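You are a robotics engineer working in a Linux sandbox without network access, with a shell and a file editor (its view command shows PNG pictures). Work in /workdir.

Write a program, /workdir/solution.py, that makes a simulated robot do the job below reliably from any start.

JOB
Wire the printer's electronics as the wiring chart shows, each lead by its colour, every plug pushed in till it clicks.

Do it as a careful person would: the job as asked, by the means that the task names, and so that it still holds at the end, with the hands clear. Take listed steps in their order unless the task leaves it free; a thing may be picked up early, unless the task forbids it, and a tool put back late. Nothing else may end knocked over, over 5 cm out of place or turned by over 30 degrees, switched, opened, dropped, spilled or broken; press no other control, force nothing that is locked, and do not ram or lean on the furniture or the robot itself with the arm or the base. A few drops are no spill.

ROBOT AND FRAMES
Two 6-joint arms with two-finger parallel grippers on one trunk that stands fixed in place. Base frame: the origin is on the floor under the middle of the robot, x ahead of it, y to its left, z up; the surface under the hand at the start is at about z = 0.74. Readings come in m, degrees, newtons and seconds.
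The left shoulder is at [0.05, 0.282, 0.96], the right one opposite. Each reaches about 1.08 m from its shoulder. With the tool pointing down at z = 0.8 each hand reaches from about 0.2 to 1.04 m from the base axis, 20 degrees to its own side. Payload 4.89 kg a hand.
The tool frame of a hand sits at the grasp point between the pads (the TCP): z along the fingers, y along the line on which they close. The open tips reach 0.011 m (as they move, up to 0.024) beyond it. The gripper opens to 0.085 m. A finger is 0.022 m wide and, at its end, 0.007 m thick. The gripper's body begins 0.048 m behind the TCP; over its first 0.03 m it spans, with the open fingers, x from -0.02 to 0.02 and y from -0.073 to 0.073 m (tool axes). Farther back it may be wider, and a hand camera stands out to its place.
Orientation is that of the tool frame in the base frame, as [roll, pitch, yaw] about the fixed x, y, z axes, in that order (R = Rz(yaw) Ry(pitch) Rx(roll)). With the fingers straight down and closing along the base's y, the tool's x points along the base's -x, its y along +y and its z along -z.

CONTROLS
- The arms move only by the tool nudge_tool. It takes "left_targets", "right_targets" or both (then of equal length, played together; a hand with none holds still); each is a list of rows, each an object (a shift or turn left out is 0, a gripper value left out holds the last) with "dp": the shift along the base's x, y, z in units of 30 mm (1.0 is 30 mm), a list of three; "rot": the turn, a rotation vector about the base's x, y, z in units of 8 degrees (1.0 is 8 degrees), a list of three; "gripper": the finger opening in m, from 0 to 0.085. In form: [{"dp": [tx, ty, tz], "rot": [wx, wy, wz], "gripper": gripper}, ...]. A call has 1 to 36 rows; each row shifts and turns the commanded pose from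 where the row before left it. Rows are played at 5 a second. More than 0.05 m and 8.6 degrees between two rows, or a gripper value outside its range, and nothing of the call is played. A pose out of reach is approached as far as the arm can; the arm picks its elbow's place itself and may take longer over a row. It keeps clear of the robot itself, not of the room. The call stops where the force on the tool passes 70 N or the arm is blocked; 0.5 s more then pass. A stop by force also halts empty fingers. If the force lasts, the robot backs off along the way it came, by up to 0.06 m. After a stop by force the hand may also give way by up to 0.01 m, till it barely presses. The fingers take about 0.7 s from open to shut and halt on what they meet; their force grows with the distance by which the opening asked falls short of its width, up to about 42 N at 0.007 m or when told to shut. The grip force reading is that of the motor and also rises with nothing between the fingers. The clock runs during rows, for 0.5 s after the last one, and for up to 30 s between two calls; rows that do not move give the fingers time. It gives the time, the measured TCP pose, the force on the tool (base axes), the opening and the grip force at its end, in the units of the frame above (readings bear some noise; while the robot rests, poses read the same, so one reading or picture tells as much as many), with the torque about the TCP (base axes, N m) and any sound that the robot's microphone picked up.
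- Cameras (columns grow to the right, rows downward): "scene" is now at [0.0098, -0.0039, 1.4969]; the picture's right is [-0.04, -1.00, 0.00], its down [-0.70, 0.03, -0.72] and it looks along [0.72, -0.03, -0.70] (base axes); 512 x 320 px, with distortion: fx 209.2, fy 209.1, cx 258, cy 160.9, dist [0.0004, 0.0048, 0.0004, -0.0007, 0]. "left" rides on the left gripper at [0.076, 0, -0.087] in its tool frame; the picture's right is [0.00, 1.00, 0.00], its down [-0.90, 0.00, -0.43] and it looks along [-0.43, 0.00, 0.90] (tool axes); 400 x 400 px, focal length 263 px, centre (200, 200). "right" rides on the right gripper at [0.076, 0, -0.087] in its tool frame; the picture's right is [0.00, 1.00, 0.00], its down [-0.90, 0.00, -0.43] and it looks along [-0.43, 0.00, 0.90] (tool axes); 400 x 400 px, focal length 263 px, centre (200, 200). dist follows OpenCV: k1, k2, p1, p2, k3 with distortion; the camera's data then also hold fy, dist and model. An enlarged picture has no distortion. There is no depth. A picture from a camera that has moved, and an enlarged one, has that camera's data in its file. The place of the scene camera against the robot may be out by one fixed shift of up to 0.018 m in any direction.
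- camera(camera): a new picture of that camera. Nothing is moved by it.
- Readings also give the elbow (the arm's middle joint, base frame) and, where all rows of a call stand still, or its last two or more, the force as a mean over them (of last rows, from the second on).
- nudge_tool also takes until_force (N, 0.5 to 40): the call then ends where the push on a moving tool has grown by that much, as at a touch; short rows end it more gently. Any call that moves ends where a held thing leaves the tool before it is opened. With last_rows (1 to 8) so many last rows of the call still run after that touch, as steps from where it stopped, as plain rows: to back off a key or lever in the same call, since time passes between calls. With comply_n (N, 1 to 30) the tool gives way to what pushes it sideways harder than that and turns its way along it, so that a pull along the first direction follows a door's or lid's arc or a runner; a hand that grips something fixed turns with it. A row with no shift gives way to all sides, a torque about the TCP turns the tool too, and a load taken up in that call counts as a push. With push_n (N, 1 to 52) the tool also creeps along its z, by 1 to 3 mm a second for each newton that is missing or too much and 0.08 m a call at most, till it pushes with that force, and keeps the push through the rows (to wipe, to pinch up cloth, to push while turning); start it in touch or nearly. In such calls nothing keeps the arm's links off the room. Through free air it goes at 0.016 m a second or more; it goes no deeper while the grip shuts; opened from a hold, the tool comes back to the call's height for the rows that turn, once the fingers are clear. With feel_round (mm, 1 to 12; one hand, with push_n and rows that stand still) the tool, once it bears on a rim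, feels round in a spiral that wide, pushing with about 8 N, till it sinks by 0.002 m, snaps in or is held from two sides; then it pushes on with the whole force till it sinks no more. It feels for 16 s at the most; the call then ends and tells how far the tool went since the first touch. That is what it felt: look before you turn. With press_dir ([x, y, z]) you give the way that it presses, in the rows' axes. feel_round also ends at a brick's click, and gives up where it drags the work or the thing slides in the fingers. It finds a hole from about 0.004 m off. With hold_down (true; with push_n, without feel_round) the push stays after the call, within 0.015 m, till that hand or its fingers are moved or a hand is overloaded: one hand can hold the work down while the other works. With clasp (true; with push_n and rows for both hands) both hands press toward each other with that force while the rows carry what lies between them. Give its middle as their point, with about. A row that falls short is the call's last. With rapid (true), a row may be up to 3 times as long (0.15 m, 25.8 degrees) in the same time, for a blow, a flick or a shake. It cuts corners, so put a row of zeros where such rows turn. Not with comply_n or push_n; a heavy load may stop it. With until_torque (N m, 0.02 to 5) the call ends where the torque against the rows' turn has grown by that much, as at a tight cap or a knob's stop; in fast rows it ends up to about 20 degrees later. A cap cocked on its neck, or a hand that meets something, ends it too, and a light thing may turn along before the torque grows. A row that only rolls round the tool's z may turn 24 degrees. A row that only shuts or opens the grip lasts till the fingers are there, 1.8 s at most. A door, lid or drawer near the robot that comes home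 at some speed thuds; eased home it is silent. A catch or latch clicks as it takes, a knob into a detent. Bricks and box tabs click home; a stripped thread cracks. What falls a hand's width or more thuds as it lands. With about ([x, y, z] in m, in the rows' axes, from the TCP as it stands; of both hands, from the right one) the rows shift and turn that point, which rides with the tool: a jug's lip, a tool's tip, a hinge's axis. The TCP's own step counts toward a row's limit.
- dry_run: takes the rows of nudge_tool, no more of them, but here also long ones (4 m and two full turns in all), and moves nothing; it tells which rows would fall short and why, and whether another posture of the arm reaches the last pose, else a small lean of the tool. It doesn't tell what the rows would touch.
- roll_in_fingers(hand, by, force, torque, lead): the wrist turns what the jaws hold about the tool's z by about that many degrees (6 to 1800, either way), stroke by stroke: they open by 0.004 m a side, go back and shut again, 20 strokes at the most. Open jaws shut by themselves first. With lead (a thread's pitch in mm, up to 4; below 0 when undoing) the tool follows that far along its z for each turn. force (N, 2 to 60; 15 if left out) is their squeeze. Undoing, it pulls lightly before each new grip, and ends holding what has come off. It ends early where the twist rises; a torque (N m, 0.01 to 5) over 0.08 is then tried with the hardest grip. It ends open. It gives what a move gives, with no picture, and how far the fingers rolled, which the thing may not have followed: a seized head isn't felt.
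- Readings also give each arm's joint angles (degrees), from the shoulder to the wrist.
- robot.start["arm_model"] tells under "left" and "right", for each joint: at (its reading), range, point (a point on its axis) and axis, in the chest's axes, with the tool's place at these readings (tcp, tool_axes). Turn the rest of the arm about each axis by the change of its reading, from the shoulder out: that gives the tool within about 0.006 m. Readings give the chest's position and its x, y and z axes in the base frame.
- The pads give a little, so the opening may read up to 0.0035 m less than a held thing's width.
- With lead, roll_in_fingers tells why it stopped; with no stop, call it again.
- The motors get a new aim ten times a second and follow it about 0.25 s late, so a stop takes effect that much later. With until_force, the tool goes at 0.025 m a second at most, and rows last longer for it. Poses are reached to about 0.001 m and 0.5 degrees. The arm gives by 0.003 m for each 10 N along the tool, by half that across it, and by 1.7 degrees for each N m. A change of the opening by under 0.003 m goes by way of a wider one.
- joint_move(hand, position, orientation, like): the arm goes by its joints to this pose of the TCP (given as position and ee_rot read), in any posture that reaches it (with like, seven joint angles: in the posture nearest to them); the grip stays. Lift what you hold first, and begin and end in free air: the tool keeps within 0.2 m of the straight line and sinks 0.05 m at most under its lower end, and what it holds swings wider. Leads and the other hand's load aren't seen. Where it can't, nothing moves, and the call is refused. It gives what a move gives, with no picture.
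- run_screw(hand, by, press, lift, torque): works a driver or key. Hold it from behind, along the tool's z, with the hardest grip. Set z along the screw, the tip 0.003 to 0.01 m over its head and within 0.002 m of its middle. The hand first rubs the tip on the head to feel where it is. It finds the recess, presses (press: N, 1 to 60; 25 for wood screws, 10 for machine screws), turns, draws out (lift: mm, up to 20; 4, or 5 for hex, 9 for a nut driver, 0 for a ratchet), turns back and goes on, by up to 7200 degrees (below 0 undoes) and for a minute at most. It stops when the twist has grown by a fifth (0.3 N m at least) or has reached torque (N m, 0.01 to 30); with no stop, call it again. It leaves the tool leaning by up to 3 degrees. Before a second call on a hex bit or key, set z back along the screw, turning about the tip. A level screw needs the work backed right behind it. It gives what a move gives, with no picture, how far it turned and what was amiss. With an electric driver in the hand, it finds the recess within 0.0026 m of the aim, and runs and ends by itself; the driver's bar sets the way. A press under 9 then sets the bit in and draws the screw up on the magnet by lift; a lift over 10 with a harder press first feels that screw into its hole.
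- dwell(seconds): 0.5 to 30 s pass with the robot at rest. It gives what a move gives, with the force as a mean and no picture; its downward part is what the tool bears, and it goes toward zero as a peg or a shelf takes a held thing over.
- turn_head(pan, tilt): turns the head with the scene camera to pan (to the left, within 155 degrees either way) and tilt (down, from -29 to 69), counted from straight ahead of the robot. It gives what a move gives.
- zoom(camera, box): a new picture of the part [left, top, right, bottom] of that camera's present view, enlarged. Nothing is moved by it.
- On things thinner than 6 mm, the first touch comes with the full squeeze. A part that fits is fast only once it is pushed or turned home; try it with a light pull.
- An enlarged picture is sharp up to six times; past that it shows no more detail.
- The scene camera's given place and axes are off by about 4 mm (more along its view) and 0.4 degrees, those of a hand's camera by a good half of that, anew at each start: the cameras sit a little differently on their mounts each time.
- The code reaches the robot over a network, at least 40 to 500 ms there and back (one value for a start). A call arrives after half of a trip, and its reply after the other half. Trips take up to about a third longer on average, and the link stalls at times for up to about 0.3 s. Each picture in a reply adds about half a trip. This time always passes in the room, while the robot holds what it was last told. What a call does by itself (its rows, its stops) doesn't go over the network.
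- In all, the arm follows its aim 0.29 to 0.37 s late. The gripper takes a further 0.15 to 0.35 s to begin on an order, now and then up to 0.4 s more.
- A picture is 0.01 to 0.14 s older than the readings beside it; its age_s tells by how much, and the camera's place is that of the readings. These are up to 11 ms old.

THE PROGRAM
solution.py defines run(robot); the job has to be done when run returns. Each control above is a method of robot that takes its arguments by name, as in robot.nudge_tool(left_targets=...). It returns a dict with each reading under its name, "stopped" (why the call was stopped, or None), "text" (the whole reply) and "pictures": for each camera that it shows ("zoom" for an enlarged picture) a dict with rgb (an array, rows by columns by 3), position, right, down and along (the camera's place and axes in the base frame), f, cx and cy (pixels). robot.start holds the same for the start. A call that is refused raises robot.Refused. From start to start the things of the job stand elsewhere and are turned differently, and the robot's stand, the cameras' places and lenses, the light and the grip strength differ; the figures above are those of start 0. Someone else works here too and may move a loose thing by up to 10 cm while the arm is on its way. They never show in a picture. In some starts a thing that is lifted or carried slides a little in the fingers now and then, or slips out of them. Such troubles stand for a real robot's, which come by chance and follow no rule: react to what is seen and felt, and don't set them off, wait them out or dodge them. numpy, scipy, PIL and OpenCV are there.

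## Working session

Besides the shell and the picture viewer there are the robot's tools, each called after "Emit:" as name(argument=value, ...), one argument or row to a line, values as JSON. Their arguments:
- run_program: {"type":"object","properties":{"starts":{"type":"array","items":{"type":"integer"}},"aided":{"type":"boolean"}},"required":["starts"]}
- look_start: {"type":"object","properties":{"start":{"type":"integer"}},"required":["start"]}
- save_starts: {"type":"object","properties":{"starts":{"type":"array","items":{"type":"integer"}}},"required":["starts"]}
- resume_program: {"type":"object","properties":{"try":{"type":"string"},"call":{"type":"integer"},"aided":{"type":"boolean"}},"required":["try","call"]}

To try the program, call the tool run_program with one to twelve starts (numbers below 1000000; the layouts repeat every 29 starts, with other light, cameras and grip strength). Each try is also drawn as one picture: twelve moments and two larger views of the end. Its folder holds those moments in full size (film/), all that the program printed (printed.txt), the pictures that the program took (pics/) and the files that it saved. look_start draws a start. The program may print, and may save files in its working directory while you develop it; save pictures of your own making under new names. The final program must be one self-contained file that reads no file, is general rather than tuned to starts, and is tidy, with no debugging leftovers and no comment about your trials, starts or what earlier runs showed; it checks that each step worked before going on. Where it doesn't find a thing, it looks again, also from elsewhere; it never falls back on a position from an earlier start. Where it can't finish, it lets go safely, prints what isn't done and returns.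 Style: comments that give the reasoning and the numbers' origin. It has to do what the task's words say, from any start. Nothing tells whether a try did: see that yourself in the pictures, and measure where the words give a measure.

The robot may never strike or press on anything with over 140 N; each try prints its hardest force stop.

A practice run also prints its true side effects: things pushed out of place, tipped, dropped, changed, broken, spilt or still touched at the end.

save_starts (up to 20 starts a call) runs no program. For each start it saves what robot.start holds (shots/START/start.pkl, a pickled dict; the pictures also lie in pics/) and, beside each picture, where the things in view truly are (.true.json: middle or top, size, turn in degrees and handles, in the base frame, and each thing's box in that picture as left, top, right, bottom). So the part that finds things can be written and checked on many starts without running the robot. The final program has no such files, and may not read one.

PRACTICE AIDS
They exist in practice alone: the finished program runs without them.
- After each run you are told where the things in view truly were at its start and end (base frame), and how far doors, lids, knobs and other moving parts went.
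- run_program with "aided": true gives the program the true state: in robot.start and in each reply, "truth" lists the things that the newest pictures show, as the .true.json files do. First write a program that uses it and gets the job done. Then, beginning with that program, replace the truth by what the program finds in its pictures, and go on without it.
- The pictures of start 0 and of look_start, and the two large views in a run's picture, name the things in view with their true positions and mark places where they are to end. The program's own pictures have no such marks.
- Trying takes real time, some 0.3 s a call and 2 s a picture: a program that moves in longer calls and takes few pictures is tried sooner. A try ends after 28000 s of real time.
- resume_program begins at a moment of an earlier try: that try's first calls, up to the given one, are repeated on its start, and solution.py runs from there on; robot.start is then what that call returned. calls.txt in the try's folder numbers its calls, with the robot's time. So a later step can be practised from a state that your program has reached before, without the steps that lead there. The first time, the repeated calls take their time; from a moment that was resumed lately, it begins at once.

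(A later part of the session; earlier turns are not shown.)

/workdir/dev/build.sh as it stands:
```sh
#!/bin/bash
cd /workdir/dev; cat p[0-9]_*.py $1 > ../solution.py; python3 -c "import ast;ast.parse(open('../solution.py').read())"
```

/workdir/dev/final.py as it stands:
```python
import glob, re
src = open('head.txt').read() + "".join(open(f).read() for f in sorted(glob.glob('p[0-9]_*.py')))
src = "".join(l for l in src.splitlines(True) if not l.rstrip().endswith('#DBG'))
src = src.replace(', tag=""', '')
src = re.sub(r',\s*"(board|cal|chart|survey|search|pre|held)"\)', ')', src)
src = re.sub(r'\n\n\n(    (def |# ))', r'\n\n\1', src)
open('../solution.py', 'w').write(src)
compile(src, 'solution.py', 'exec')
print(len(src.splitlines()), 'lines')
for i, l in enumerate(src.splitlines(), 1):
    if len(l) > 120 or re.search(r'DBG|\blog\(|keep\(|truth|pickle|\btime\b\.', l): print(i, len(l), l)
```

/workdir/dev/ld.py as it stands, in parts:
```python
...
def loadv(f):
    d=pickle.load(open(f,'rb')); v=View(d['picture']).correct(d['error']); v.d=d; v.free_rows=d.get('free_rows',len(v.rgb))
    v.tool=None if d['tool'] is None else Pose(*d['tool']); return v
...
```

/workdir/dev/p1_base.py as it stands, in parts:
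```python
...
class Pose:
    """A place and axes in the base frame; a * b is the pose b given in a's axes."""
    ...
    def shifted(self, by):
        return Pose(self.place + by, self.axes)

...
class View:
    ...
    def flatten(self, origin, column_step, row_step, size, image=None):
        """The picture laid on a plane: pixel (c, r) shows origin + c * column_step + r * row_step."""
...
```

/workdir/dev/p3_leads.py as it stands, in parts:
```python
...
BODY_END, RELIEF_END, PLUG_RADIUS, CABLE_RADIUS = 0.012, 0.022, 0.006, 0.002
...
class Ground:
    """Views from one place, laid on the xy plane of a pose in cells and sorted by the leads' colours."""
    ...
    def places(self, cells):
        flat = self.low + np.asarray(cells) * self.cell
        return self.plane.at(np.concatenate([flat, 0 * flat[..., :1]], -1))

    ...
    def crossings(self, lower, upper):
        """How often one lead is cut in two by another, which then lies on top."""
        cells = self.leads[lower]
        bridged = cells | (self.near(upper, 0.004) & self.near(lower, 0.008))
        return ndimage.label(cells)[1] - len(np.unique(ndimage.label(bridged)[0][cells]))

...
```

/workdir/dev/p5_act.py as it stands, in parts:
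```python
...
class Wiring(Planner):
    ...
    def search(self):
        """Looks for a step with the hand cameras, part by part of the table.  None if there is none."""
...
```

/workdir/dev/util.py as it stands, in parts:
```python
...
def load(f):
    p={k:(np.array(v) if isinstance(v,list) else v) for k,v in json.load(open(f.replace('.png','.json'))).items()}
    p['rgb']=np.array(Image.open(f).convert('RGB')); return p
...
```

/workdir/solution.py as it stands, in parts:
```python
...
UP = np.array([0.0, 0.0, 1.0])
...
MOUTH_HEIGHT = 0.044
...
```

View /tmp/a.png

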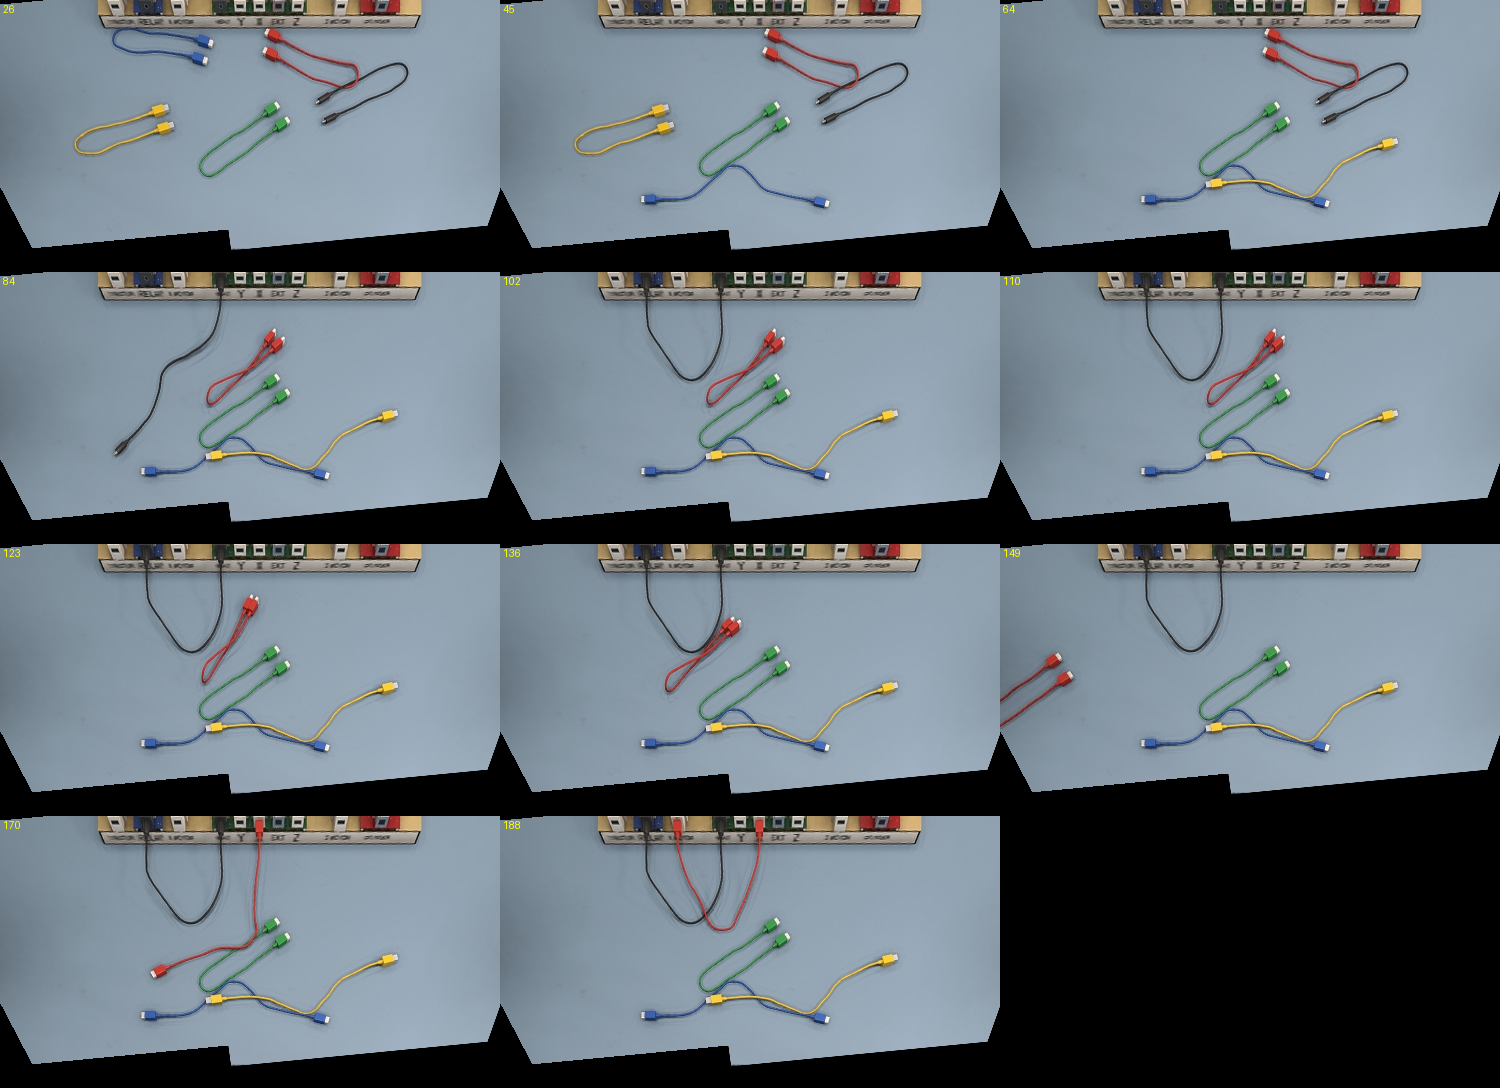

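```bash
cd /workdir/dev; grep -E "agenda|plugs" ../runs/035_start119/log.txt | sed -n 1,6p | cut -c1-220; awk '/^STEP #136 /,/^  agenda/' ../runs/035_start119/log.txt | cut -c1-200;  grep "^STEP #149" ../runs/035_start119/log.txt | cut -c1-200; cat > /tmp/t.py <<'E'
exec(open('/workdir/dev/ld.py').read())
from PIL import Image
RD='/workdir/runs/035_start119'; n=64
s=pickle.load(open(RD+'/s%04d.pkl'%n,'rb')); board=Pose(*s['board']); table=board.shifted(-MOUTH_HEIGHT*UP)
views=[loadv(RD+'/v%04d_survey.pkl'%k) for k in (n-1,n)]
g=Ground(views, table.shifted(CABLE_RADIUS * UP), [-0.47, -0.6], [0.03, 0.62], 0.001, table)
print(g.crossings('black','red'),g.crossings('red','black'))
lay=g.places([0, 0]), g.plane.axes[:, 1] * g.cell, g.plane.axes[:, 0] * g.cell, g.seen.shape[::-1]
flat=views[0].flatten(*lay); m=flat*0; m[g.leads['black']]=255; m[g.leads['red']]+=np.array([128,0,0],np.uint8)
im=np.concatenate([a[::-1,::-1][60:260,640:940] for a in (flat,m)],1)
Image.fromarray(im).resize((1500,500),Image.NEAREST).save('/tmp/a.png')
E
python3 /tmp/t.py
```

```text
  agenda [(0.65, 'blue', 'clear'), (0.7, 'black', 'clear'), (0.7, 'yellow', 'clear'), (1.2, 'green', 'clear')] [('black', 'red')]
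  plugs blue [([-0.0714 0.1348 0.0060 | -106.4 0.0 0.0], 4, 0.0), ([-0.0333 0.1228 0.0060 | -106.5 0.0 0.0], 1, 0.0)]
  agenda [(0.2, 'yellow', 'clear'), (0.7, 'black', 'clear'), (0.98, 'black', 'in'), (2.0, 'blue', 'in')] [('blue', 'green'), ('black', 'red')]
  plugs yellow [([-0.2241 0.2101 0.0060 | -71.3 0.0 0.0], 4, 0.0), ([-0.1859 0.2215 0.0060 | -71.3 0.0 0.0], 5, 0.0)]
  agenda [(-0.02, 'black', 'in'), (0.7, 'black', 'clear'), (1.48, 'green', 'in'), (1.7, 'green', 'clear')] [('blue', 'green'), ('yellow', 'blue'), ('black', 'red')]
  plugs black [([-0.1579 -0.1409 0.0060 | 122.3 0.0 0.0], 7, 0.0), ([-0.2024 -0.1548 0.0060 | 117.0 0.0 0.0], 7, 0.0)]
STEP #136 tow red left 0 cost 2.99 thing [-0.2285 0.2012 0.0020 | -31.6 0.0 0.0] goal [-0.1793 0.3847 0.0020 | -31.6 0.0 0.0] over () cpu 3.3
   #137 t=356.3 left 10 [0.5954 0.2325 0.8560 | -31.4 -0.4 0.0] F [ 0.   0.2 -0.2] open 0.0133  
   #138 picture left pre [136, 111, 258, 233] 
  cable [-0.0032 -0.0291 0.0000 | -5.3 0.0 0.0]
   #139 t=358.5 left 2 [0.5777 0.2098 0.8540 | -36.9 0.1 0.3] F [ 0.9  0.4 -0.7] open 0.0133  
   #140 picture left pre [133, 110, 257, 233] 
  cable [0.0005 0.0001 -0.0000 | -5.0 0.0 0.0]
   #141 t=361.3 left 5 [0.5764 0.2073 0.7781 | -41.7 -0.1 -0.2] F [ 0.4 -0.6  0.2] open 0.0133  
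   #142 t=363.7 left 7 [0.5772 0.2092 0.7643 | -42.2 -0.0 -0.2] F [-0.6 -0.7  0.1] open 0.0133 {'until_force': 2} ["stopped in row 7 (left hand): the force on the tool changed by as much as was asked;
   #143 t=365.7 left 3 [0.5772 0.2092 0.7643 | -42.2 -0.0 -0.2] F [ 0.5 -0.3  0.3] open 0.003  
   #144 t=376.4 left 18 [0.6258 0.3924 0.7682 | -42.2 -0.0 -0.2] F [ 0.3 -0.8  0.2] open 0.003 {'until_force': 4} 
   #145 t=378.5 left 3 [0.6259 0.3924 0.7683 | -42.2 -0.0 -0.2] F [-0.1  0.2  0.3] open 0.0134  
RESULT tow red done
   #146 t=380.2 left 3 [0.6263 0.3919 0.8032 | -42.2 -0.0 -0.2] F [-0.1 -0.8  0.5] open 0.0134  
   #147 t=383.7 left 12 [0.4609 0.3608 1.2003 | -0.1 0.0 0.2] F [ 0.   0.4 -0.1] open 0.0402  
   #148 picture scene survey [248, 139, 406, 239] 
   #149 picture scene survey [130, 134, 279, 227] 
  agenda [(1.0, 'red', 'in'), (1.0, 'yellow', 'in'), (1.48, 'green', 'in'), (1.5, 'blue', 'in')] [('blue', 'green'), ('yellow', 'blue')]
STEP #149 insert red left 20 cost 0.91 thing [-0.2388 0.4280 0.0060 | -55.3 0.0 0.0] goal X over [-0.2700 0.1905 0.4300 | -60.0 0.0 0.0] cpu 1.4
0 1
```

View /tmp/a.png

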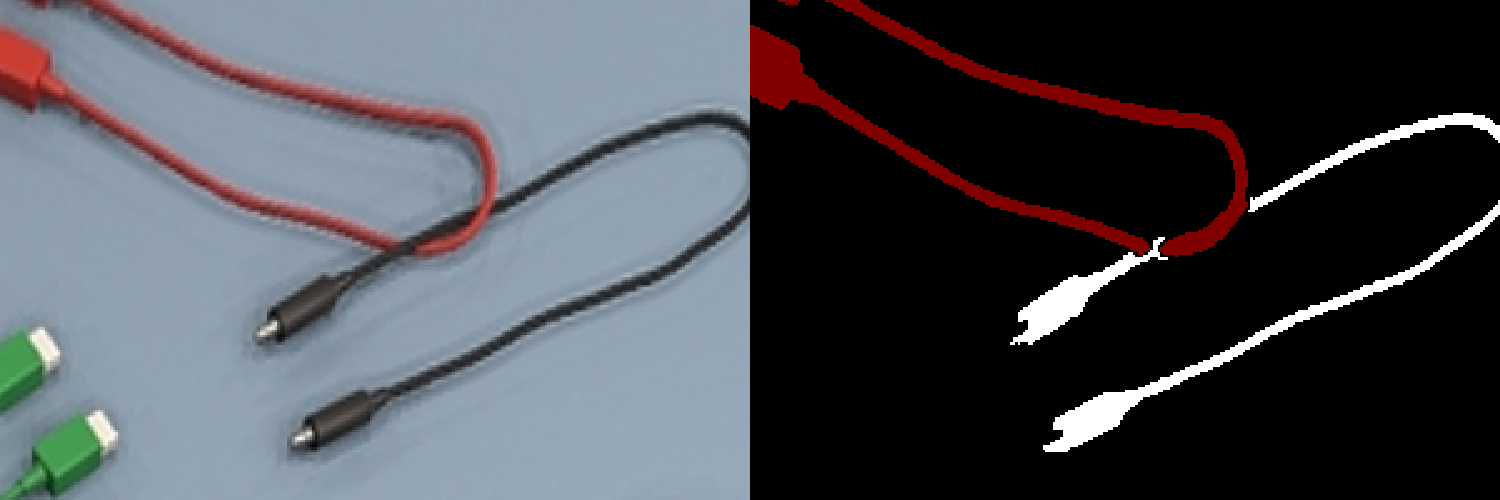

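```bash
cd /workdir/dev; cat > /tmp/t.py <<'E'
import glob,re
for d in sorted(glob.glob('/workdir/runs/0[23]*')):
    try: L=open(d+'/log.txt').read().splitlines()
    except: continue
    ev=[];cur=None
    for l in L:
        if l.startswith('STEP'): cur=dict(col=l.split()[3],n=l.split()[1],tilt=l.split()[5]); ev.append(cur)
        elif cur is not None and l.startswith('  gripped'):
            m=re.search(r'\[(.*?) \| (.*?)\] (\S+)',l); cur['pos']=[float(v) for v in m.group(1).split()]; cur['ang']=[float(v) for v in m.group(2).split()]; cur['w']=float(m.group(3))
        elif l.startswith('  roll_over'): cur['roll']=float(l.split()[1])
    for i,e in enumerate(ev):
        if 'roll' in e:
            nx=[f for f in ev[i+1:] if f['col']==e['col'] and 'pos' in f]
            same=nx and sum((a-b)**2 for a,b in zip(nx[0]['pos'],e['pos']))**.5<0.03
            print(d[14:],e['n'],e['col'],'tilt',e['tilt'],'plug roll %.0f'%e['ang'][2],'cmd',e['roll'],'->',('roll %.0f w%.1f'%(nx[0]['ang'][2],nx[0]['w']*1000) if same else 'other plug'))
E
python3 /tmp/t.py; awk '/^STEP #86 /,/^RESULT/' ../runs/035_start120/log.txt | cut -c1-150 | tail -8
```

```text
020_start44 #241 green tilt 20 plug roll 83 cmd -50.0 -> other plug
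024_start45 #292 red tilt 20 plug roll 89 cmd -60.0 -> roll -2 w15.8
024_start47 #411 red tilt 20 plug roll 87 cmd -50.0 -> other plug
026_start93 #224 yellow tilt 20 plug roll 87 cmd -50.0 -> roll 74 w12.0
026_start93 #238 yellow tilt 10 plug roll 74 cmd -50.0 -> other plug
027_start90 #336 blue tilt 20 plug roll 89 cmd -60.0 -> roll -1 w15.9
027_start95 #1551 blue tilt 20 plug roll 57 cmd 50.0 -> roll 88 w12.4
027_start95 #1565 blue tilt 20 plug roll 88 cmd 50.0 -> roll -90 w11.9
027_start95 #1579 blue tilt 10 plug roll -90 cmd 50.0 -> roll -70 w11.8
027_start95 #1610 blue tilt 20 plug roll -70 cmd 50.0 -> other plug
027_start95 #1647 blue tilt 20 plug roll 88 cmd -40.0 -> roll 72 w12.1
027_start95 #1661 blue tilt 20 plug roll 72 cmd 50.0 -> roll 90 w11.9
027_start95 #1675 blue tilt 10 plug roll 90 cmd -40.0 -> roll 89 w12.1
027_start95 #1689 blue tilt 30 plug roll 89 cmd 40.0 -> roll 89 w12.0
027_start95 #1703 blue tilt 20 plug roll 89 cmd -40.0 -> roll 89 w12.1
027_start95 #1727 blue tilt 30 plug roll 89 cmd 40.0 -> roll -79 w12.3
027_start95 #1764 blue tilt 20 plug roll -79 cmd 50.0 -> roll -75 w12.4
027_start95 #1778 blue tilt 30 plug roll -75 cmd -60.0 -> roll 90 w12.1
027_start95 #1792 blue tilt 20 plug roll 90 cmd 50.0 -> roll -85 w12.2
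027_start95 #1823 blue tilt 20 plug roll -85 cmd -60.0 -> roll 89 w12.0
027_start95 #1837 blue tilt 10 plug roll 89 cmd 50.0 -> roll -81 w11.8
027_start95 #1851 blue tilt 30 plug roll -81 cmd -40.0 -> roll 90 w12.4
027_start95 #1865 blue tilt 10 plug roll 90 cmd -50.0 -> roll 90 w12.1
027_start95 #1879 blue tilt 20 plug roll 90 cmd 50.0 -> roll -86 w11.7
027_start95 #1893 blue tilt 20 plug roll -86 cmd 50.0 -> roll -79 w12.1
027_start95 #1907 blue tilt 10 plug roll -79 cmd 50.0 -> roll -80 w11.8
027_start95 #1921 blue tilt 30 plug roll -80 cmd 40.0 -> roll -84 w12.0
027_start95 #1935 blue tilt 30 plug roll -84 cmd 40.0 -> roll -86 w12.0
027_start95 #1949 blue tilt 20 plug roll -86 cmd 50.0 -> roll -85 w12.1
027_start95 #1963 blue tilt 10 plug roll -85 cmd -50.0 -> roll -88 w11.9
027_start95 #1990 blue tilt 20 plug roll -88 cmd 50.0 -> roll -79 w12.0
027_start95 #2004 blue tilt 20 plug roll -79 cmd -40.0 -> roll 90 w11.8
027_start95 #2019 blue tilt 10 plug roll 90 cmd 50.0 -> roll -81 w11.8
027_start95 #2033 blue tilt 20 plug roll -81 cmd 50.0 -> roll -80 w12.0
027_start95 #2048 blue tilt 30 plug roll -80 cmd 40.0 -> roll -90 w12.1
027_start95 #2075 blue tilt 20 plug roll -90 cmd 50.0 -> roll -84 w12.0
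027_start95 #2090 blue tilt 30 plug roll -84 cmd 40.0 -> roll -84 w12.0
027_start95 #2104 blue tilt 30 plug roll -84 cmd 40.0 -> roll -90 w12.0
027_start95 #2130 blue tilt 20 plug roll -90 cmd 50.0 -> roll -88 w11.6
027_start95 #2157 blue tilt 20 plug roll -88 cmd 50.0 -> roll -87 w12.0
027_start95 #2171 blue tilt 20 plug roll -87 cmd 50.0 -> roll -81 w12.0
027_start95 #2185 blue tilt 20 plug roll -81 cmd -50.0 -> roll 90 w12.2
027_start95 #2199 blue tilt 10 plug roll 90 cmd 50.0 -> roll -77 w11.9
027_start95 #2226 blue tilt 30 plug roll -77 cmd 40.0 -> roll -82 w12.1
027_start95 #2248 blue tilt 30 plug roll -82 cmd 40.0 -> roll -78 w12.1
027_start95 #2262 blue tilt 10 plug roll -78 cmd -40.0 -> roll 90 w11.8
027_start95 #2276 blue tilt 20 plug roll 90 cmd 50.0 -> other plug
027_start95 #2312 blue tilt 20 plug roll 66 cmd 50.0 -> other plug
027_start95 #2326 blue tilt 20 plug roll -86 cmd 50.0 -> other plug
027_start95 #2340 blue tilt 20 plug roll 89 cmd 60.0 -> roll 89 w11.9
027_start95 #2354 blue tilt 20 plug roll 89 cmd 50.0 -> roll -87 w12.4
027_start95 #2368 blue tilt 20 plug roll -87 cmd 50.0 -> roll -84 w12.1
027_start95 #2382 blue tilt 30 plug roll -84 cmd 40.0 -> other plug
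027_start95 #2418 blue tilt 10 plug roll -86 cmd 50.0 -> other plug
027_start95 #2432 blue tilt 30 plug roll -87 cmd 40.0 -> other plug
027_start95 #2446 blue tilt 20 plug roll -82 cmd -60.0 -> other plug
027_start95 #2485 blue tilt 20 plug roll -86 cmd 50.0 -> roll -79 w12.1
027_start95 #2499 blue tilt 20 plug roll -79 cmd -60.0 -> other plug
029_start102 #84 red tilt 20 plug roll 88 cmd -50.0 -> roll 0 w16.0
029_start103 #187 red tilt 20 plug roll 88 cmd 60.0 -> other plug
029_start98 #125 red tilt 20 plug roll 88 cmd 60.0 -> roll 89 w12.4
029_start98 #139 red tilt 20 plug roll 89 cmd 60.0 -> other plug
030_start124 #161 yellow tilt 20 plug roll 56 cmd -40.0 -> roll 20 w16.0
034_start114 #141 red tilt 20 plug roll 88 cmd -60.0 -> roll 88 w12.5
034_start114 #155 red tilt 20 plug roll 88 cmd 50.0 -> roll -3 w16.3
035_start120 #86 green tilt 20 plug roll 88 cmd -60.0 -> roll 89 w11.8
035_start120 #100 green tilt 20 plug roll 89 cmd 50.0 -> roll 0 w16.4
035_start125 #122 yellow tilt 20 plug roll 88 cmd -50.0 -> other plug
035_start128 #222 red tilt 20 plug roll 88 cmd -50.0 -> roll -2 w16.4
   #93 t=198.8 left 3 [0.6353 0.0630 0.7691 | -79.2 19.6 -1.5] F [ 0.2  0.6 -1.1] open 0.0118  
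  gripped [0.6372 0.0539 0.7472 | -79.8 -0.1 88.4] 0.0118 above 0.0006
  roll_over -60.0 [0.6543 0.0665 0.7768 | -62.5 9.7 -61.5]
   #94 t=202.6 left 15 [0.6540 0.0671 0.7775 | -62.5 9.9 -61.9] F [ 0.8  1.1 -0.1] open 0.0118  
   #95 t=204.3 left 3 [0.6540 0.0671 0.7775 | -62.5 9.9 -61.9] F [ 0.  -0.7 -0.5] open 0.0239  
   #96 t=205.7 left 3 [0.6769 0.0793 0.7908 | -62.5 9.5 -61.5] F [0.1 0.3 0.1] open 0.0239  
   #97 t=208.7 left 11 [0.6363 0.0645 0.8246 | -79.8 20.2 0.2] F [ 0.1 -0.2  1.2] open 0.0239  
RESULT insert green on its side
```

```bash
cd /workdir/dev; ./build.sh
```

```text
(no output)
```

Emit:
run_program(
  starts=[131,132,133,134,135,153,70001,81234,92345,103456,214567,325678],
  aided=true,
)

```text
start 131: the program ran to its end; ended at 749 s after 290 calls; force stops 0; side effects: none; picture: runs/036_start131/film.png
truly, at the start (base frame, m): red lead middle [0.647, -0.263, 0.743]; red plug middle [0.674, -0.151, 0.746], turned -24.0 degrees; red plug middle [0.71, -0.168, 0.746], turned -24.0 degrees; green lead middle [0.601, 0.058, 0.743]; green plug middle [0.591, -0.041, 0.746], turned 175.0 degrees; green plug middle [0.631, -0.045, 0.746], turned 175.0 degrees; blue lead middle [0.731, 0.19, 0.743]; blue plug middle [0.721, 0.076, 0.746], turned -175.0 degrees; blue plug middle [0.761, 0.08, 0.746], turned -175.0 degrees; yellow lead middle [0.604, 0.261, 0.743]; yellow plug middle [0.563, 0.152, 0.746], turned 170.0 degrees; yellow plug middle [0.603, 0.145, 0.746], turned 170.0 degrees; black lead middle [0.531, -0.276, 0.743]; black plug middle [0.587, -0.175, 0.746], turned -39.0 degrees; black plug middle [0.618, -0.2, 0.746], turned -39.0 degrees
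truly, at the end (base frame, m): red lead middle [0.659, 0.017, 0.76]; red plug middle [0.762, 0.1, 0.784], turned -90.0 degrees; red plug middle [0.762, -0.07, 0.784], turned -90.0 degrees; green lead middle [0.675, 0.1, 0.762]; green plug middle [0.762, -0.03, 0.784], turned -90.0 degrees; green plug middle [0.762, 0.23, 0.784], turned -90.0 degrees; blue lead middle [0.654, -0.199, 0.761]; blue plug middle [0.762, -0.24, 0.785], turned -90.0 degrees; blue plug middle [0.762, -0.15, 0.784], turned -90.0 degrees; yellow lead middle [0.679, -0.219, 0.758]; yellow plug middle [0.763, -0.11, 0.784], turned -90.0 degrees; yellow plug middle [0.763, -0.325, 0.784], turned -90.0 degrees; black lead middle [0.68, 0.086, 0.765]; black plug middle [0.763, 0.165, 0.784], turned -90.0 degrees; black plug middle [0.763, 0.01, 0.784], turned -90.0 degrees
The clear step of the yellow lead failed (out of reach).
All ten plugs have clicked in.

start 132: the program ran to its end; ended at 667 s after 258 calls; force stops 0; side effects: none; picture: runs/036_start132/film.png
truly, at the start (base frame, m): red lead middle [0.646, -0.062, 0.743]; red plug middle [0.631, 0.052, 0.746], turned -3.0 degrees; red plug middle [0.671, 0.05, 0.746], turned -3.0 degrees; green lead middle [0.564, 0.12, 0.743]; green plug middle [0.53, 0.008, 0.746], turned -177.0 degrees; green plug middle [0.57, 0.01, 0.746], turned -177.0 degrees; blue lead middle [0.7, 0.308, 0.743]; blue plug middle [0.656, 0.203, 0.746], turned 168.0 degrees; blue plug middle [0.695, 0.194, 0.746], turned 168.0 degrees; yellow lead middle [0.556, 0.237, 0.743]; yellow plug middle [0.479, 0.15, 0.746], turned 149.0 degrees; yellow plug middle [0.513, 0.129, 0.746], turned 149.0 degrees; black lead middle [0.475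, -0.218, 0.743]; black plug middle [0.514, -0.11, 0.746], turned -30.0 degrees; black plug middle [0.549, -0.13, 0.746], turned -30.0 degrees; wiring chart middle [1.005, -0.045, 0.873], turned -85.0 degrees
truly, at the end (base frame, m): red lead middle [0.671, 0.161, 0.758]; red plug middle [0.762, 0.08, 0.784], turned -90.0 degrees; red plug middle [0.762, 0.25, 0.783], turned -90.0 degrees; green lead middle [0.675, 0.251, 0.761]; green plug middle [0.762, 0.12, 0.784], turned -90.0 degrees; green plug middle [0.762, 0.38, 0.784], turned -90.0 degrees; blue lead middle [0.654, -0.04, 0.76]; blue plug middle [0.762, -0.09, 0.784], turned -90.0 degrees; blue plug middle [0.762, 0.0, 0.784], turned -90.0 degrees; yellow lead middle [0.692, -0.073, 0.77]; yellow plug middle [0.764, -0.175, 0.784], turned -90.0 degrees; yellow plug middle [0.764, 0.04, 0.784], turned -90.0 degrees; black lead middle [0.657, 0.24, 0.76]; black plug middle [0.763, 0.315, 0.783], turned -90.0 degrees; black plug middle [0.763, 0.16, 0.784], turned -90.0 degrees
All ten plugs have clicked in.

start 133: the program ran to its end; ended at 791 s after 283 calls; force stops 0; side effects: none; picture: runs/036_start133/film.png
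truly, at the start (base frame, m): red lead middle [0.755, -0.036, 0.743]; red plug middle [0.723, 0.063, 0.746], turned 28.0 degrees; red plug middle [0.758, 0.082, 0.746], turned 28.0 degrees; green lead middle [0.626, 0.085, 0.743]; green plug middle [0.551, -0.001, 0.746], turned 149.0 degrees; green plug middle [0.585, -0.022, 0.746], turned 149.0 degrees; blue lead middle [0.724, 0.28, 0.743]; blue plug middle [0.689, 0.173, 0.746], turned 174.0 degrees; blue plug middle [0.725, 0.165, 0.746], turned 170.0 degrees; yellow lead middle [0.631, 0.434, 0.743]; yellow plug middle [0.589, 0.326, 0.746], turned 169.0 degrees; yellow plug middle [0.628, 0.318, 0.746], turned 169.0 degrees; black lead middle [0.645, -0.332, 0.743]; black plug middle [0.681, -0.222, 0.746], turned -28.0 degrees; black plug middle [0.716, -0.241, 0.746], turned -28.0 degrees
truly, at the end (base frame, m): red lead middle [0.68, 0.193, 0.759]; red plug middle [0.762, 0.08, 0.784], turned -90.0 degrees; red plug middle [0.762, 0.25, 0.784], turned -90.0 degrees; green lead middle [0.675, 0.251, 0.761]; green plug middle [0.762, 0.12, 0.784], turned -90.0 degrees; green plug middle [0.762, 0.38, 0.784], turned -90.0 degrees; blue lead middle [0.654, -0.041, 0.761]; blue plug middle [0.762, -0.09, 0.784], turned -90.0 degrees; blue plug middle [0.762, 0.0, 0.784], turned -90.0 degrees; yellow lead middle [0.696, -0.07, 0.768]; yellow plug middle [0.764, -0.175, 0.784], turned -90.0 degrees; yellow plug middle [0.764, 0.04, 0.784], turned -90.0 degrees; black lead middle [0.669, 0.238, 0.765]; black plug middle [0.763, 0.16, 0.784], turned -90.0 degrees; black plug middle [0.763, 0.315, 0.784], turned -90.0 degrees
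All ten plugs have clicked in.

start 134: the program ran to its end; ended at 829 s after 302 calls; force stops 0; side effects: none; picture: runs/036_start134/film.png
truly, at the start (base frame, m): red lead middle [0.779, -0.209, 0.743]; red plug middle [0.752, -0.097, 0.746], turned 3.0 degrees; red plug middle [0.792, -0.095, 0.746], turned 3.0 degrees; green lead middle [0.779, 0.121, 0.743]; green plug middle [0.782, 0.006, 0.746], turned -169.0 degrees; green plug middle [0.821, 0.014, 0.746], turned -169.0 degrees; blue lead middle [0.828, 0.251, 0.743]; blue plug middle [0.822, 0.17, 0.746], turned 144.0 degrees; blue plug middle [0.855, 0.146, 0.746], turned 144.0 degrees; yellow lead middle [0.827, 0.452, 0.743]; yellow plug middle [0.788, 0.343, 0.746], turned 170.0 degrees; yellow plug middle [0.827, 0.336, 0.746], turned 170.0 degrees; black lead middle [0.663, -0.195, 0.743]; black plug middle [0.625, -0.086, 0.746], turned 9.0 degrees; black plug middle [0.665, -0.08, 0.746], turned 9.0 degrees
truly, at the end (base frame, m): red lead middle [0.792, 0.12, 0.765]; red plug middle [0.862, 0.2, 0.784], turned -90.0 degrees; red plug middle [0.862, 0.03, 0.784], turned -90.0 degrees; green lead middle [0.79, 0.202, 0.778]; green plug middle [0.862, 0.07, 0.784], turned -90.0 degrees; green plug middle [0.862, 0.33, 0.784], turned -90.0 degrees; blue lead middle [0.766, -0.135, 0.771]; blue plug middle [0.862, -0.14, 0.784], turned -90.0 degrees; blue plug middle [0.862, -0.05, 0.784], turned -90.0 degrees; yellow lead middle [0.778, -0.117, 0.766]; yellow plug middle [0.863, -0.01, 0.784], turned -90.0 degrees; yellow plug middle [0.863, -0.225, 0.784], turned -90.0 degrees; black lead middle [0.758, 0.185, 0.758]; black plug middle [0.863, 0.265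, 0.784], turned -90.0 degrees; black plug middle [0.863, 0.11, 0.784], turned -90.0 degrees
The clear step of the blue lead failed (out of reach).
The insert step of the black lead failed (slipped out).
Something fell while the black lead was handled.
All ten plugs have clicked in.

start 135: the program ran to its end; ended at 761 s after 274 calls; force stops 0; side effects: none; picture: runs/036_start135/film.png
truly, at the start (base frame, m): red lead middle [0.738, -0.028, 0.743]; red plug middle [0.773, 0.082, 0.746], turned -33.0 degrees; red plug middle [0.807, 0.06, 0.746], turned -33.0 degrees; green lead middle [0.738, 0.119, 0.743]; green plug middle [0.683, 0.018, 0.746], turned 161.0 degrees; green plug middle [0.721, 0.005, 0.746], turned 161.0 degrees; blue lead middle [0.825, 0.282, 0.743]; blue plug middle [0.79, 0.173, 0.746], turned 172.0 degrees; blue plug middle [0.829, 0.168, 0.746], turned 172.0 degrees; yellow lead middle [0.738, 0.377, 0.743]; yellow plug middle [0.664, 0.288, 0.746], turned 150.0 degrees; yellow plug middle [0.698, 0.268, 0.746], turned 150.0 degrees; black lead middle [0.697, -0.178, 0.743]; black plug middle [0.624, -0.089, 0.746], turned 29.0 degrees; black plug middle [0.659, -0.07, 0.746], turned 29.0 degrees
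truly, at the end (base frame, m): red lead middle [0.76, 0.158, 0.76]; red plug middle [0.862, 0.25, 0.784], turned -90.0 degrees; red plug middle [0.862, 0.08, 0.784], turned -90.0 degrees; green lead middle [0.785, 0.251, 0.766]; green plug middle [0.862, 0.38, 0.784], turned -90.0 degrees; green plug middle [0.862, 0.12, 0.784], turned -90.0 degrees; blue lead middle [0.757, -0.058, 0.764]; blue plug middle [0.862, 0.0, 0.784], turned -90.0 degrees; blue plug middle [0.862, -0.09, 0.784], turned -90.0 degrees; yellow lead middle [0.766, -0.064, 0.77]; yellow plug middle [0.864, 0.04, 0.784], turned -90.0 degrees; yellow plug middle [0.863, -0.175, 0.785], turned -90.0 degrees; black lead middle [0.757, 0.24, 0.761]; black plug middle [0.863, 0.315, 0.784], turned -90.0 degrees; black plug middle [0.863, 0.16, 0.784], turned -90.0 degrees
All ten plugs have clicked in.

start 153: the program ran to its end; ended at 757 s after 285 calls; force stops 0; side effects: none; picture: runs/036_start153/film.png
truly, at the start (base frame, m): red lead middle [0.768, -0.111, 0.743]; red plug middle [0.782, 0.003, 0.746], turned -17.0 degrees; red plug middle [0.82, -0.009, 0.746], turned -17.0 degrees; green lead middle [0.682, 0.152, 0.743]; green plug middle [0.648, 0.085, 0.746], turned 164.0 degrees; green plug middle [0.687, 0.074, 0.746], turned 164.0 degrees; blue lead middle [0.852, 0.253, 0.743]; blue plug middle [0.823, 0.147, 0.746], turned 164.0 degrees; blue plug middle [0.862, 0.137, 0.746], turned 164.0 degrees; yellow lead middle [0.718, 0.322, 0.743]; yellow plug middle [0.675, 0.214, 0.746], turned 168.0 degrees; yellow plug middle [0.714, 0.206, 0.746], turned 168.0 degrees; black lead middle [0.617, -0.141, 0.743]; black plug middle [0.608, -0.026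, 0.746], turned -5.0 degrees; black plug middle [0.648, -0.03, 0.746], turned -5.0 degrees
truly, at the end (base frame, m): red lead middle [0.76, 0.167, 0.771]; red plug middle [0.862, 0.08, 0.784], turned -90.0 degrees; red plug middle [0.862, 0.25, 0.784], turned -90.0 degrees; green lead middle [0.789, 0.248, 0.755]; green plug middle [0.862, 0.12, 0.784], turned -90.0 degrees; green plug middle [0.862, 0.38, 0.784], turned -90.0 degrees; blue lead middle [0.767, -0.06, 0.764]; blue plug middle [0.862, -0.09, 0.784], turned -90.0 degrees; blue plug middle [0.862, 0.0, 0.783], turned -90.0 degrees; yellow lead middle [0.766, -0.067, 0.766]; yellow plug middle [0.863, 0.04, 0.784], turned -90.0 degrees; yellow plug middle [0.864, -0.175, 0.784], turned -90.0 degrees; black lead middle [0.757, 0.236, 0.761]; black plug middle [0.863, 0.315, 0.784], turned -90.0 degrees; black plug middle [0.863, 0.16, 0.784], turned -90.0 degrees
The insert step of the yellow lead failed (out of reach).
All ten plugs have clicked in.

start 70001: the program ran to its end; ended at 774 s after 290 calls; force stops 0; side effects: none; picture: runs/036_start70001/film.png
truly, at the start (base frame, m): red lead middle [0.742, -0.165, 0.743]; red plug middle [0.737, -0.05, 0.746], turned -10.0 degrees; red plug middle [0.777, -0.057, 0.746], turned -10.0 degrees; green lead middle [0.691, 0.042, 0.743]; green plug middle [0.65, -0.065, 0.746], turned 169.0 degrees; green plug middle [0.689, -0.073, 0.746], turned 169.0 degrees; blue lead middle [0.785, 0.17, 0.743]; blue plug middle [0.819, 0.061, 0.746], turned -153.0 degrees; blue plug middle [0.854, 0.08, 0.746], turned -153.0 degrees; yellow lead middle [0.653, 0.186, 0.743]; yellow plug middle [0.6, 0.083, 0.746], turned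 163.0 degrees; yellow plug middle [0.638, 0.071, 0.746], turned 163.0 degrees; black lead middle [0.68, -0.292, 0.743]; black plug middle [0.673, -0.177, 0.746], turned -7.0 degrees; black plug middle [0.713, -0.182, 0.746], turned -7.0 degrees
truly, at the end (base frame, m): red lead middle [0.762, 0.067, 0.772]; red plug middle [0.862, -0.02, 0.784], turned -90.0 degrees; red plug middle [0.862, 0.15, 0.784], turned -90.0 degrees; green lead middle [0.79, 0.15, 0.76]; green plug middle [0.862, 0.28, 0.784], turned -90.0 degrees; green plug middle [0.862, 0.02, 0.784], turned -90.0 degrees; blue lead middle [0.756, -0.134, 0.765]; blue plug middle [0.862, -0.1, 0.784], turned -90.0 degrees; blue plug middle [0.862, -0.19, 0.784], turned -90.0 degrees; yellow lead middle [0.765, -0.168, 0.764]; yellow plug middle [0.864, -0.275, 0.784], turned -90.0 degrees; yellow plug middle [0.864, -0.06, 0.784], turned -90.0 degrees; black lead middle [0.769, 0.13, 0.766]; black plug middle [0.863, 0.215, 0.784], turned -90.0 degrees; black plug middle [0.863, 0.06, 0.784], turned -91.0 degrees
The insert step of the green lead failed (on its side).
All ten plugs have clicked in.

start 81234: the program ran to its end; ended at 647 s after 258 calls; force stops 0; side effects: none; picture: runs/036_start81234/film.png
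truly, at the start (base frame, m): red lead middle [0.773, -0.139, 0.743]; red plug middle [0.815, -0.032, 0.746], turned -31.0 degrees; red plug middle [0.849, -0.052, 0.746], turned -31.0 degrees; green lead middle [0.737, 0.158, 0.743]; green plug middle [0.727, 0.044, 0.746], turned -175.0 degrees; green plug middle [0.767, 0.047, 0.746], turned -175.0 degrees; blue lead middle [0.794, 0.288, 0.743]; blue plug middle [0.827, 0.178, 0.746], turned -153.0 degrees; blue plug middle [0.863, 0.196, 0.746], turned -154.0 degrees; yellow lead middle [0.665, 0.419, 0.743]; yellow plug middle [0.673, 0.303, 0.746], turned -166.0 degrees; yellow plug middle [0.712, 0.313, 0.746], turned -166.0 degrees; black lead middle [0.547, -0.158, 0.743]; black plug middle [0.583, -0.048, 0.746], turned -28.0 degrees; black plug middle [0.619, -0.067, 0.746], turned -28.0 degrees
truly, at the end (base frame, m): red lead middle [0.76, 0.166, 0.759]; red plug middle [0.862, 0.25, 0.784], turned -90.0 degrees; red plug middle [0.862, 0.08, 0.784], turned -90.0 degrees; green lead middle [0.775, 0.251, 0.762]; green plug middle [0.862, 0.12, 0.784], turned -90.0 degrees; green plug middle [0.862, 0.38, 0.784], turned -90.0 degrees; blue lead middle [0.754, -0.044, 0.76]; blue plug middle [0.862, -0.09, 0.784], turned -90.0 degrees; blue plug middle [0.862, 0.0, 0.784], turned -90.0 degrees; yellow lead middle [0.767, -0.067, 0.769]; yellow plug middle [0.864, 0.04, 0.784], turned -90.0 degrees; yellow plug middle [0.863, -0.175, 0.784], turned -90.0 degrees; black lead middle [0.771, 0.236, 0.764]; black plug middle [0.863, 0.16, 0.784], turned -89.0 degrees; black plug middle [0.863, 0.315, 0.784], turned -90.0 degrees
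All ten plugs have clicked in.

start 92345: the program ran to its end; ended at 684 s after 289 calls; force stops 0; side effects: none; picture: runs/036_start92345/film.png
truly, at the start (base frame, m): red lead middle [0.761, -0.212, 0.743]; red plug middle [0.756, -0.098, 0.746], turned -7.0 degrees; red plug middle [0.796, -0.103, 0.746], turned -7.0 degrees; green lead middle [0.644, -0.025, 0.743]; green plug middle [0.622, -0.138, 0.746], turned 179.0 degrees; green plug middle [0.662, -0.139, 0.746], turned 179.0 degrees; blue lead middle [0.794, 0.228, 0.743]; blue plug middle [0.759, 0.12, 0.746], turned 170.0 degrees; blue plug middle [0.799, 0.113, 0.746], turned 170.0 degrees; yellow lead middle [0.662, 0.339, 0.743]; yellow plug middle [0.629, 0.228, 0.746], turned 173.0 degrees; yellow plug middle [0.668, 0.223, 0.746], turned 173.0 degrees; black lead middle [0.552, -0.238, 0.743]; black plug middle [0.521, -0.127, 0.746], turned 5.0 degrees; black plug middle [0.561, -0.123, 0.746], turned 5.0 degrees
truly, at the end (base frame, m): red lead middle [0.709, 0.065, 0.766]; red plug middle [0.812, -0.02, 0.784], turned -90.0 degrees; red plug middle [0.812, 0.15, 0.784], turned -90.0 degrees; green lead middle [0.722, 0.148, 0.771]; green plug middle [0.812, 0.02, 0.784], turned -90.0 degrees; green plug middle [0.812, 0.28, 0.784], turned -90.0 degrees; blue lead middle [0.704, -0.151, 0.761]; blue plug middle [0.812, -0.19, 0.784], turned -90.0 degrees; blue plug middle [0.812, -0.1, 0.784], turned -90.0 degrees; yellow lead middle [0.741, -0.171, 0.768]; yellow plug middle [0.813, -0.275, 0.784], turned -90.0 degrees; yellow plug middle [0.813, -0.06, 0.784], turned -90.0 degrees; black lead middle [0.717, 0.139, 0.774]; black plug middle [0.813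, 0.06, 0.784], turned -90.0 degrees; black plug middle [0.813, 0.215, 0.784], turned -90.0 degrees
All ten plugs have clicked in.

start 103456: the program ran to its end; ended at 809 s after 327 calls; force stops 0; side effects: none; picture: runs/036_start103456/film.png
truly, at the start (base frame, m): red lead middle [0.777, -0.132, 0.743]; red plug middle [0.774, -0.018, 0.746], turned -8.0 degrees; red plug middle [0.813, -0.023, 0.746], turned -8.0 degrees; green lead middle [0.617, 0.014, 0.743]; green plug middle [0.584, -0.096, 0.746], turned 173.0 degrees; green plug middle [0.624, -0.101, 0.746], turned 173.0 degrees; blue lead middle [0.789, 0.252, 0.743]; blue plug middle [0.745, 0.147, 0.746], turned 167.0 degrees; blue plug middle [0.784, 0.137, 0.746], turned 167.0 degrees; yellow lead middle [0.576, 0.251, 0.743]; yellow plug middle [0.616, 0.142, 0.746], turned -150.0 degrees; yellow plug middle [0.65, 0.163, 0.746], turned -150.0 degrees; black lead middle [0.65, -0.308, 0.743]; black plug middle [0.614, -0.199, 0.746], turned 8.0 degrees; black plug middle [0.654, -0.193, 0.746], turned 8.0 degrees
truly, at the end (base frame, m): red lead middle [0.715, 0.076, 0.774]; red plug middle [0.812, -0.02, 0.785], turned -90.0 degrees; red plug middle [0.812, 0.15, 0.784], turned -90.0 degrees; green lead middle [0.723, 0.143, 0.768]; green plug middle [0.812, 0.28, 0.784], turned -90.0 degrees; green plug middle [0.812, 0.02, 0.784], turned -90.0 degrees; blue lead middle [0.706, -0.134, 0.765]; blue plug middle [0.812, -0.1, 0.784], turned -90.0 degrees; blue plug middle [0.812, -0.19, 0.784], turned -90.0 degrees; yellow lead middle [0.715, -0.168, 0.764]; yellow plug middle [0.814, -0.275, 0.784], turned -90.0 degrees; yellow plug middle [0.814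, -0.06, 0.784], turned -90.0 degrees; black lead middle [0.725, 0.137, 0.768]; black plug middle [0.813, 0.215, 0.784], turned -90.0 degrees; black plug middle [0.813, 0.06, 0.784], turned -90.0 degrees
The insert step of the red lead failed (on its side).
The insert step of the green lead failed (slid).
All ten plugs have clicked in.

start 214567: the program ran to its end; ended at 618 s after 260 calls; force stops 0; side effects: none; picture: runs/036_start214567/film.png
truly, at the start (base frame, m): red lead middle [0.748, -0.193, 0.743]; red plug middle [0.715, -0.086, 0.746], turned 13.0 degrees; red plug middle [0.754, -0.077, 0.746], turned 13.0 degrees; green lead middle [0.554, 0.157, 0.743]; green plug middle [0.513, 0.049, 0.746], turned 172.0 degrees; green plug middle [0.553, 0.043, 0.746], turned 172.0 degrees; blue lead middle [0.69, 0.344, 0.743]; blue plug middle [0.719, 0.233, 0.746], turned -155.0 degrees; blue plug middle [0.755, 0.25, 0.746], turned -155.0 degrees; yellow lead middle [0.548, 0.381, 0.743]; yellow plug middle [0.553, 0.265, 0.746], turned -167.0 degrees; yellow plug middle [0.592, 0.274, 0.746], turned -167.0 degrees; black lead middle [0.52, -0.188, 0.743]; black plug middle [0.561, -0.08, 0.746], turned -31.0 degrees; black plug middle [0.596, -0.101, 0.746], turned -31.0 degrees
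truly, at the end (base frame, m): red lead middle [0.659, 0.171, 0.77]; red plug middle [0.762, 0.08, 0.784], turned -90.0 degrees; red plug middle [0.762, 0.25, 0.784], turned 90.0 degrees; green lead middle [0.691, 0.251, 0.759]; green plug middle [0.762, 0.38, 0.784], turned -90.0 degrees; green plug middle [0.762, 0.12, 0.784], turned -90.0 degrees; blue lead middle [0.654, -0.041, 0.759]; blue plug middle [0.762, -0.09, 0.784], turned -90.0 degrees; blue plug middle [0.762, 0.0, 0.784], turned -90.0 degrees; yellow lead middle [0.665, -0.069, 0.763]; yellow plug middle [0.763, -0.175, 0.784], turned -90.0 degrees; yellow plug middle [0.764, 0.04, 0.784], turned -90.0 degrees; black lead middle [0.669, 0.225, 0.769]; black plug middle [0.763, 0.315, 0.784], turned -90.0 degrees; black plug middle [0.763, 0.16, 0.784], turned -90.0 degrees
All ten plugs have clicked in.

start 325678: the program ran to its end; ended at 742 s after 268 calls; force stops 0; side effects: none; picture: runs/036_start325678/film.png
truly, at the start (base frame, m): red lead middle [0.768, -0.111, 0.743]; red plug middle [0.782, 0.003, 0.746], turned -17.0 degrees; red plug middle [0.82, -0.009, 0.746], turned -17.0 degrees; green lead middle [0.682, 0.152, 0.743]; green plug middle [0.648, 0.085, 0.746], turned 164.0 degrees; green plug middle [0.687, 0.074, 0.746], turned 164.0 degrees; blue lead middle [0.852, 0.253, 0.743]; blue plug middle [0.823, 0.147, 0.746], turned 164.0 degrees; blue plug middle [0.862, 0.137, 0.746], turned 164.0 degrees; yellow lead middle [0.718, 0.322, 0.743]; yellow plug middle [0.675, 0.214, 0.746], turned 168.0 degrees; yellow plug middle [0.714, 0.206, 0.746], turned 168.0 degrees; black lead middle [0.617, -0.141, 0.743]; black plug middle [0.608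, -0.026, 0.746], turned -5.0 degrees; black plug middle [0.648, -0.03, 0.746], turned -5.0 degrees
truly, at the end (base frame, m): red lead middle [0.765, 0.156, 0.768]; red plug middle [0.862, 0.08, 0.784], turned -90.0 degrees; red plug middle [0.862, 0.25, 0.784], turned -90.0 degrees; green lead middle [0.789, 0.248, 0.755]; green plug middle [0.862, 0.12, 0.784], turned -90.0 degrees; green plug middle [0.862, 0.38, 0.784], turned -90.0 degrees; blue lead middle [0.768, -0.061, 0.765]; blue plug middle [0.862, -0.09, 0.784], turned -90.0 degrees; blue plug middle [0.862, 0.0, 0.784], turned -90.0 degrees; yellow lead middle [0.765, -0.065, 0.767]; yellow plug middle [0.864, 0.04, 0.784], turned -90.0 degrees; yellow plug middle [0.864, -0.175, 0.784], turned -90.0 degrees; black lead middle [0.757, 0.236, 0.76]; black plug middle [0.863, 0.315, 0.783], turned -90.0 degrees; black plug middle [0.863, 0.16, 0.784], turned -90.0 degrees
All ten plugs have clicked in.
```

```bash
cd /workdir/dev; python3 final.py; wc -l /workdir/solution.py; diff /workdir/solution.py old7/solution.py && echo same; python3 -m py_compile /workdir/solution.py && echo ok; ls /workdir/runs | tail -5
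```

```text
1681 lines
139 50     logs = np.log(np.asarray(rgb, np.float32) + 4)
1681 /workdir/solution.py
same
ok
036_start214567
036_start325678
036_start70001
036_start81234
036_start92345
```

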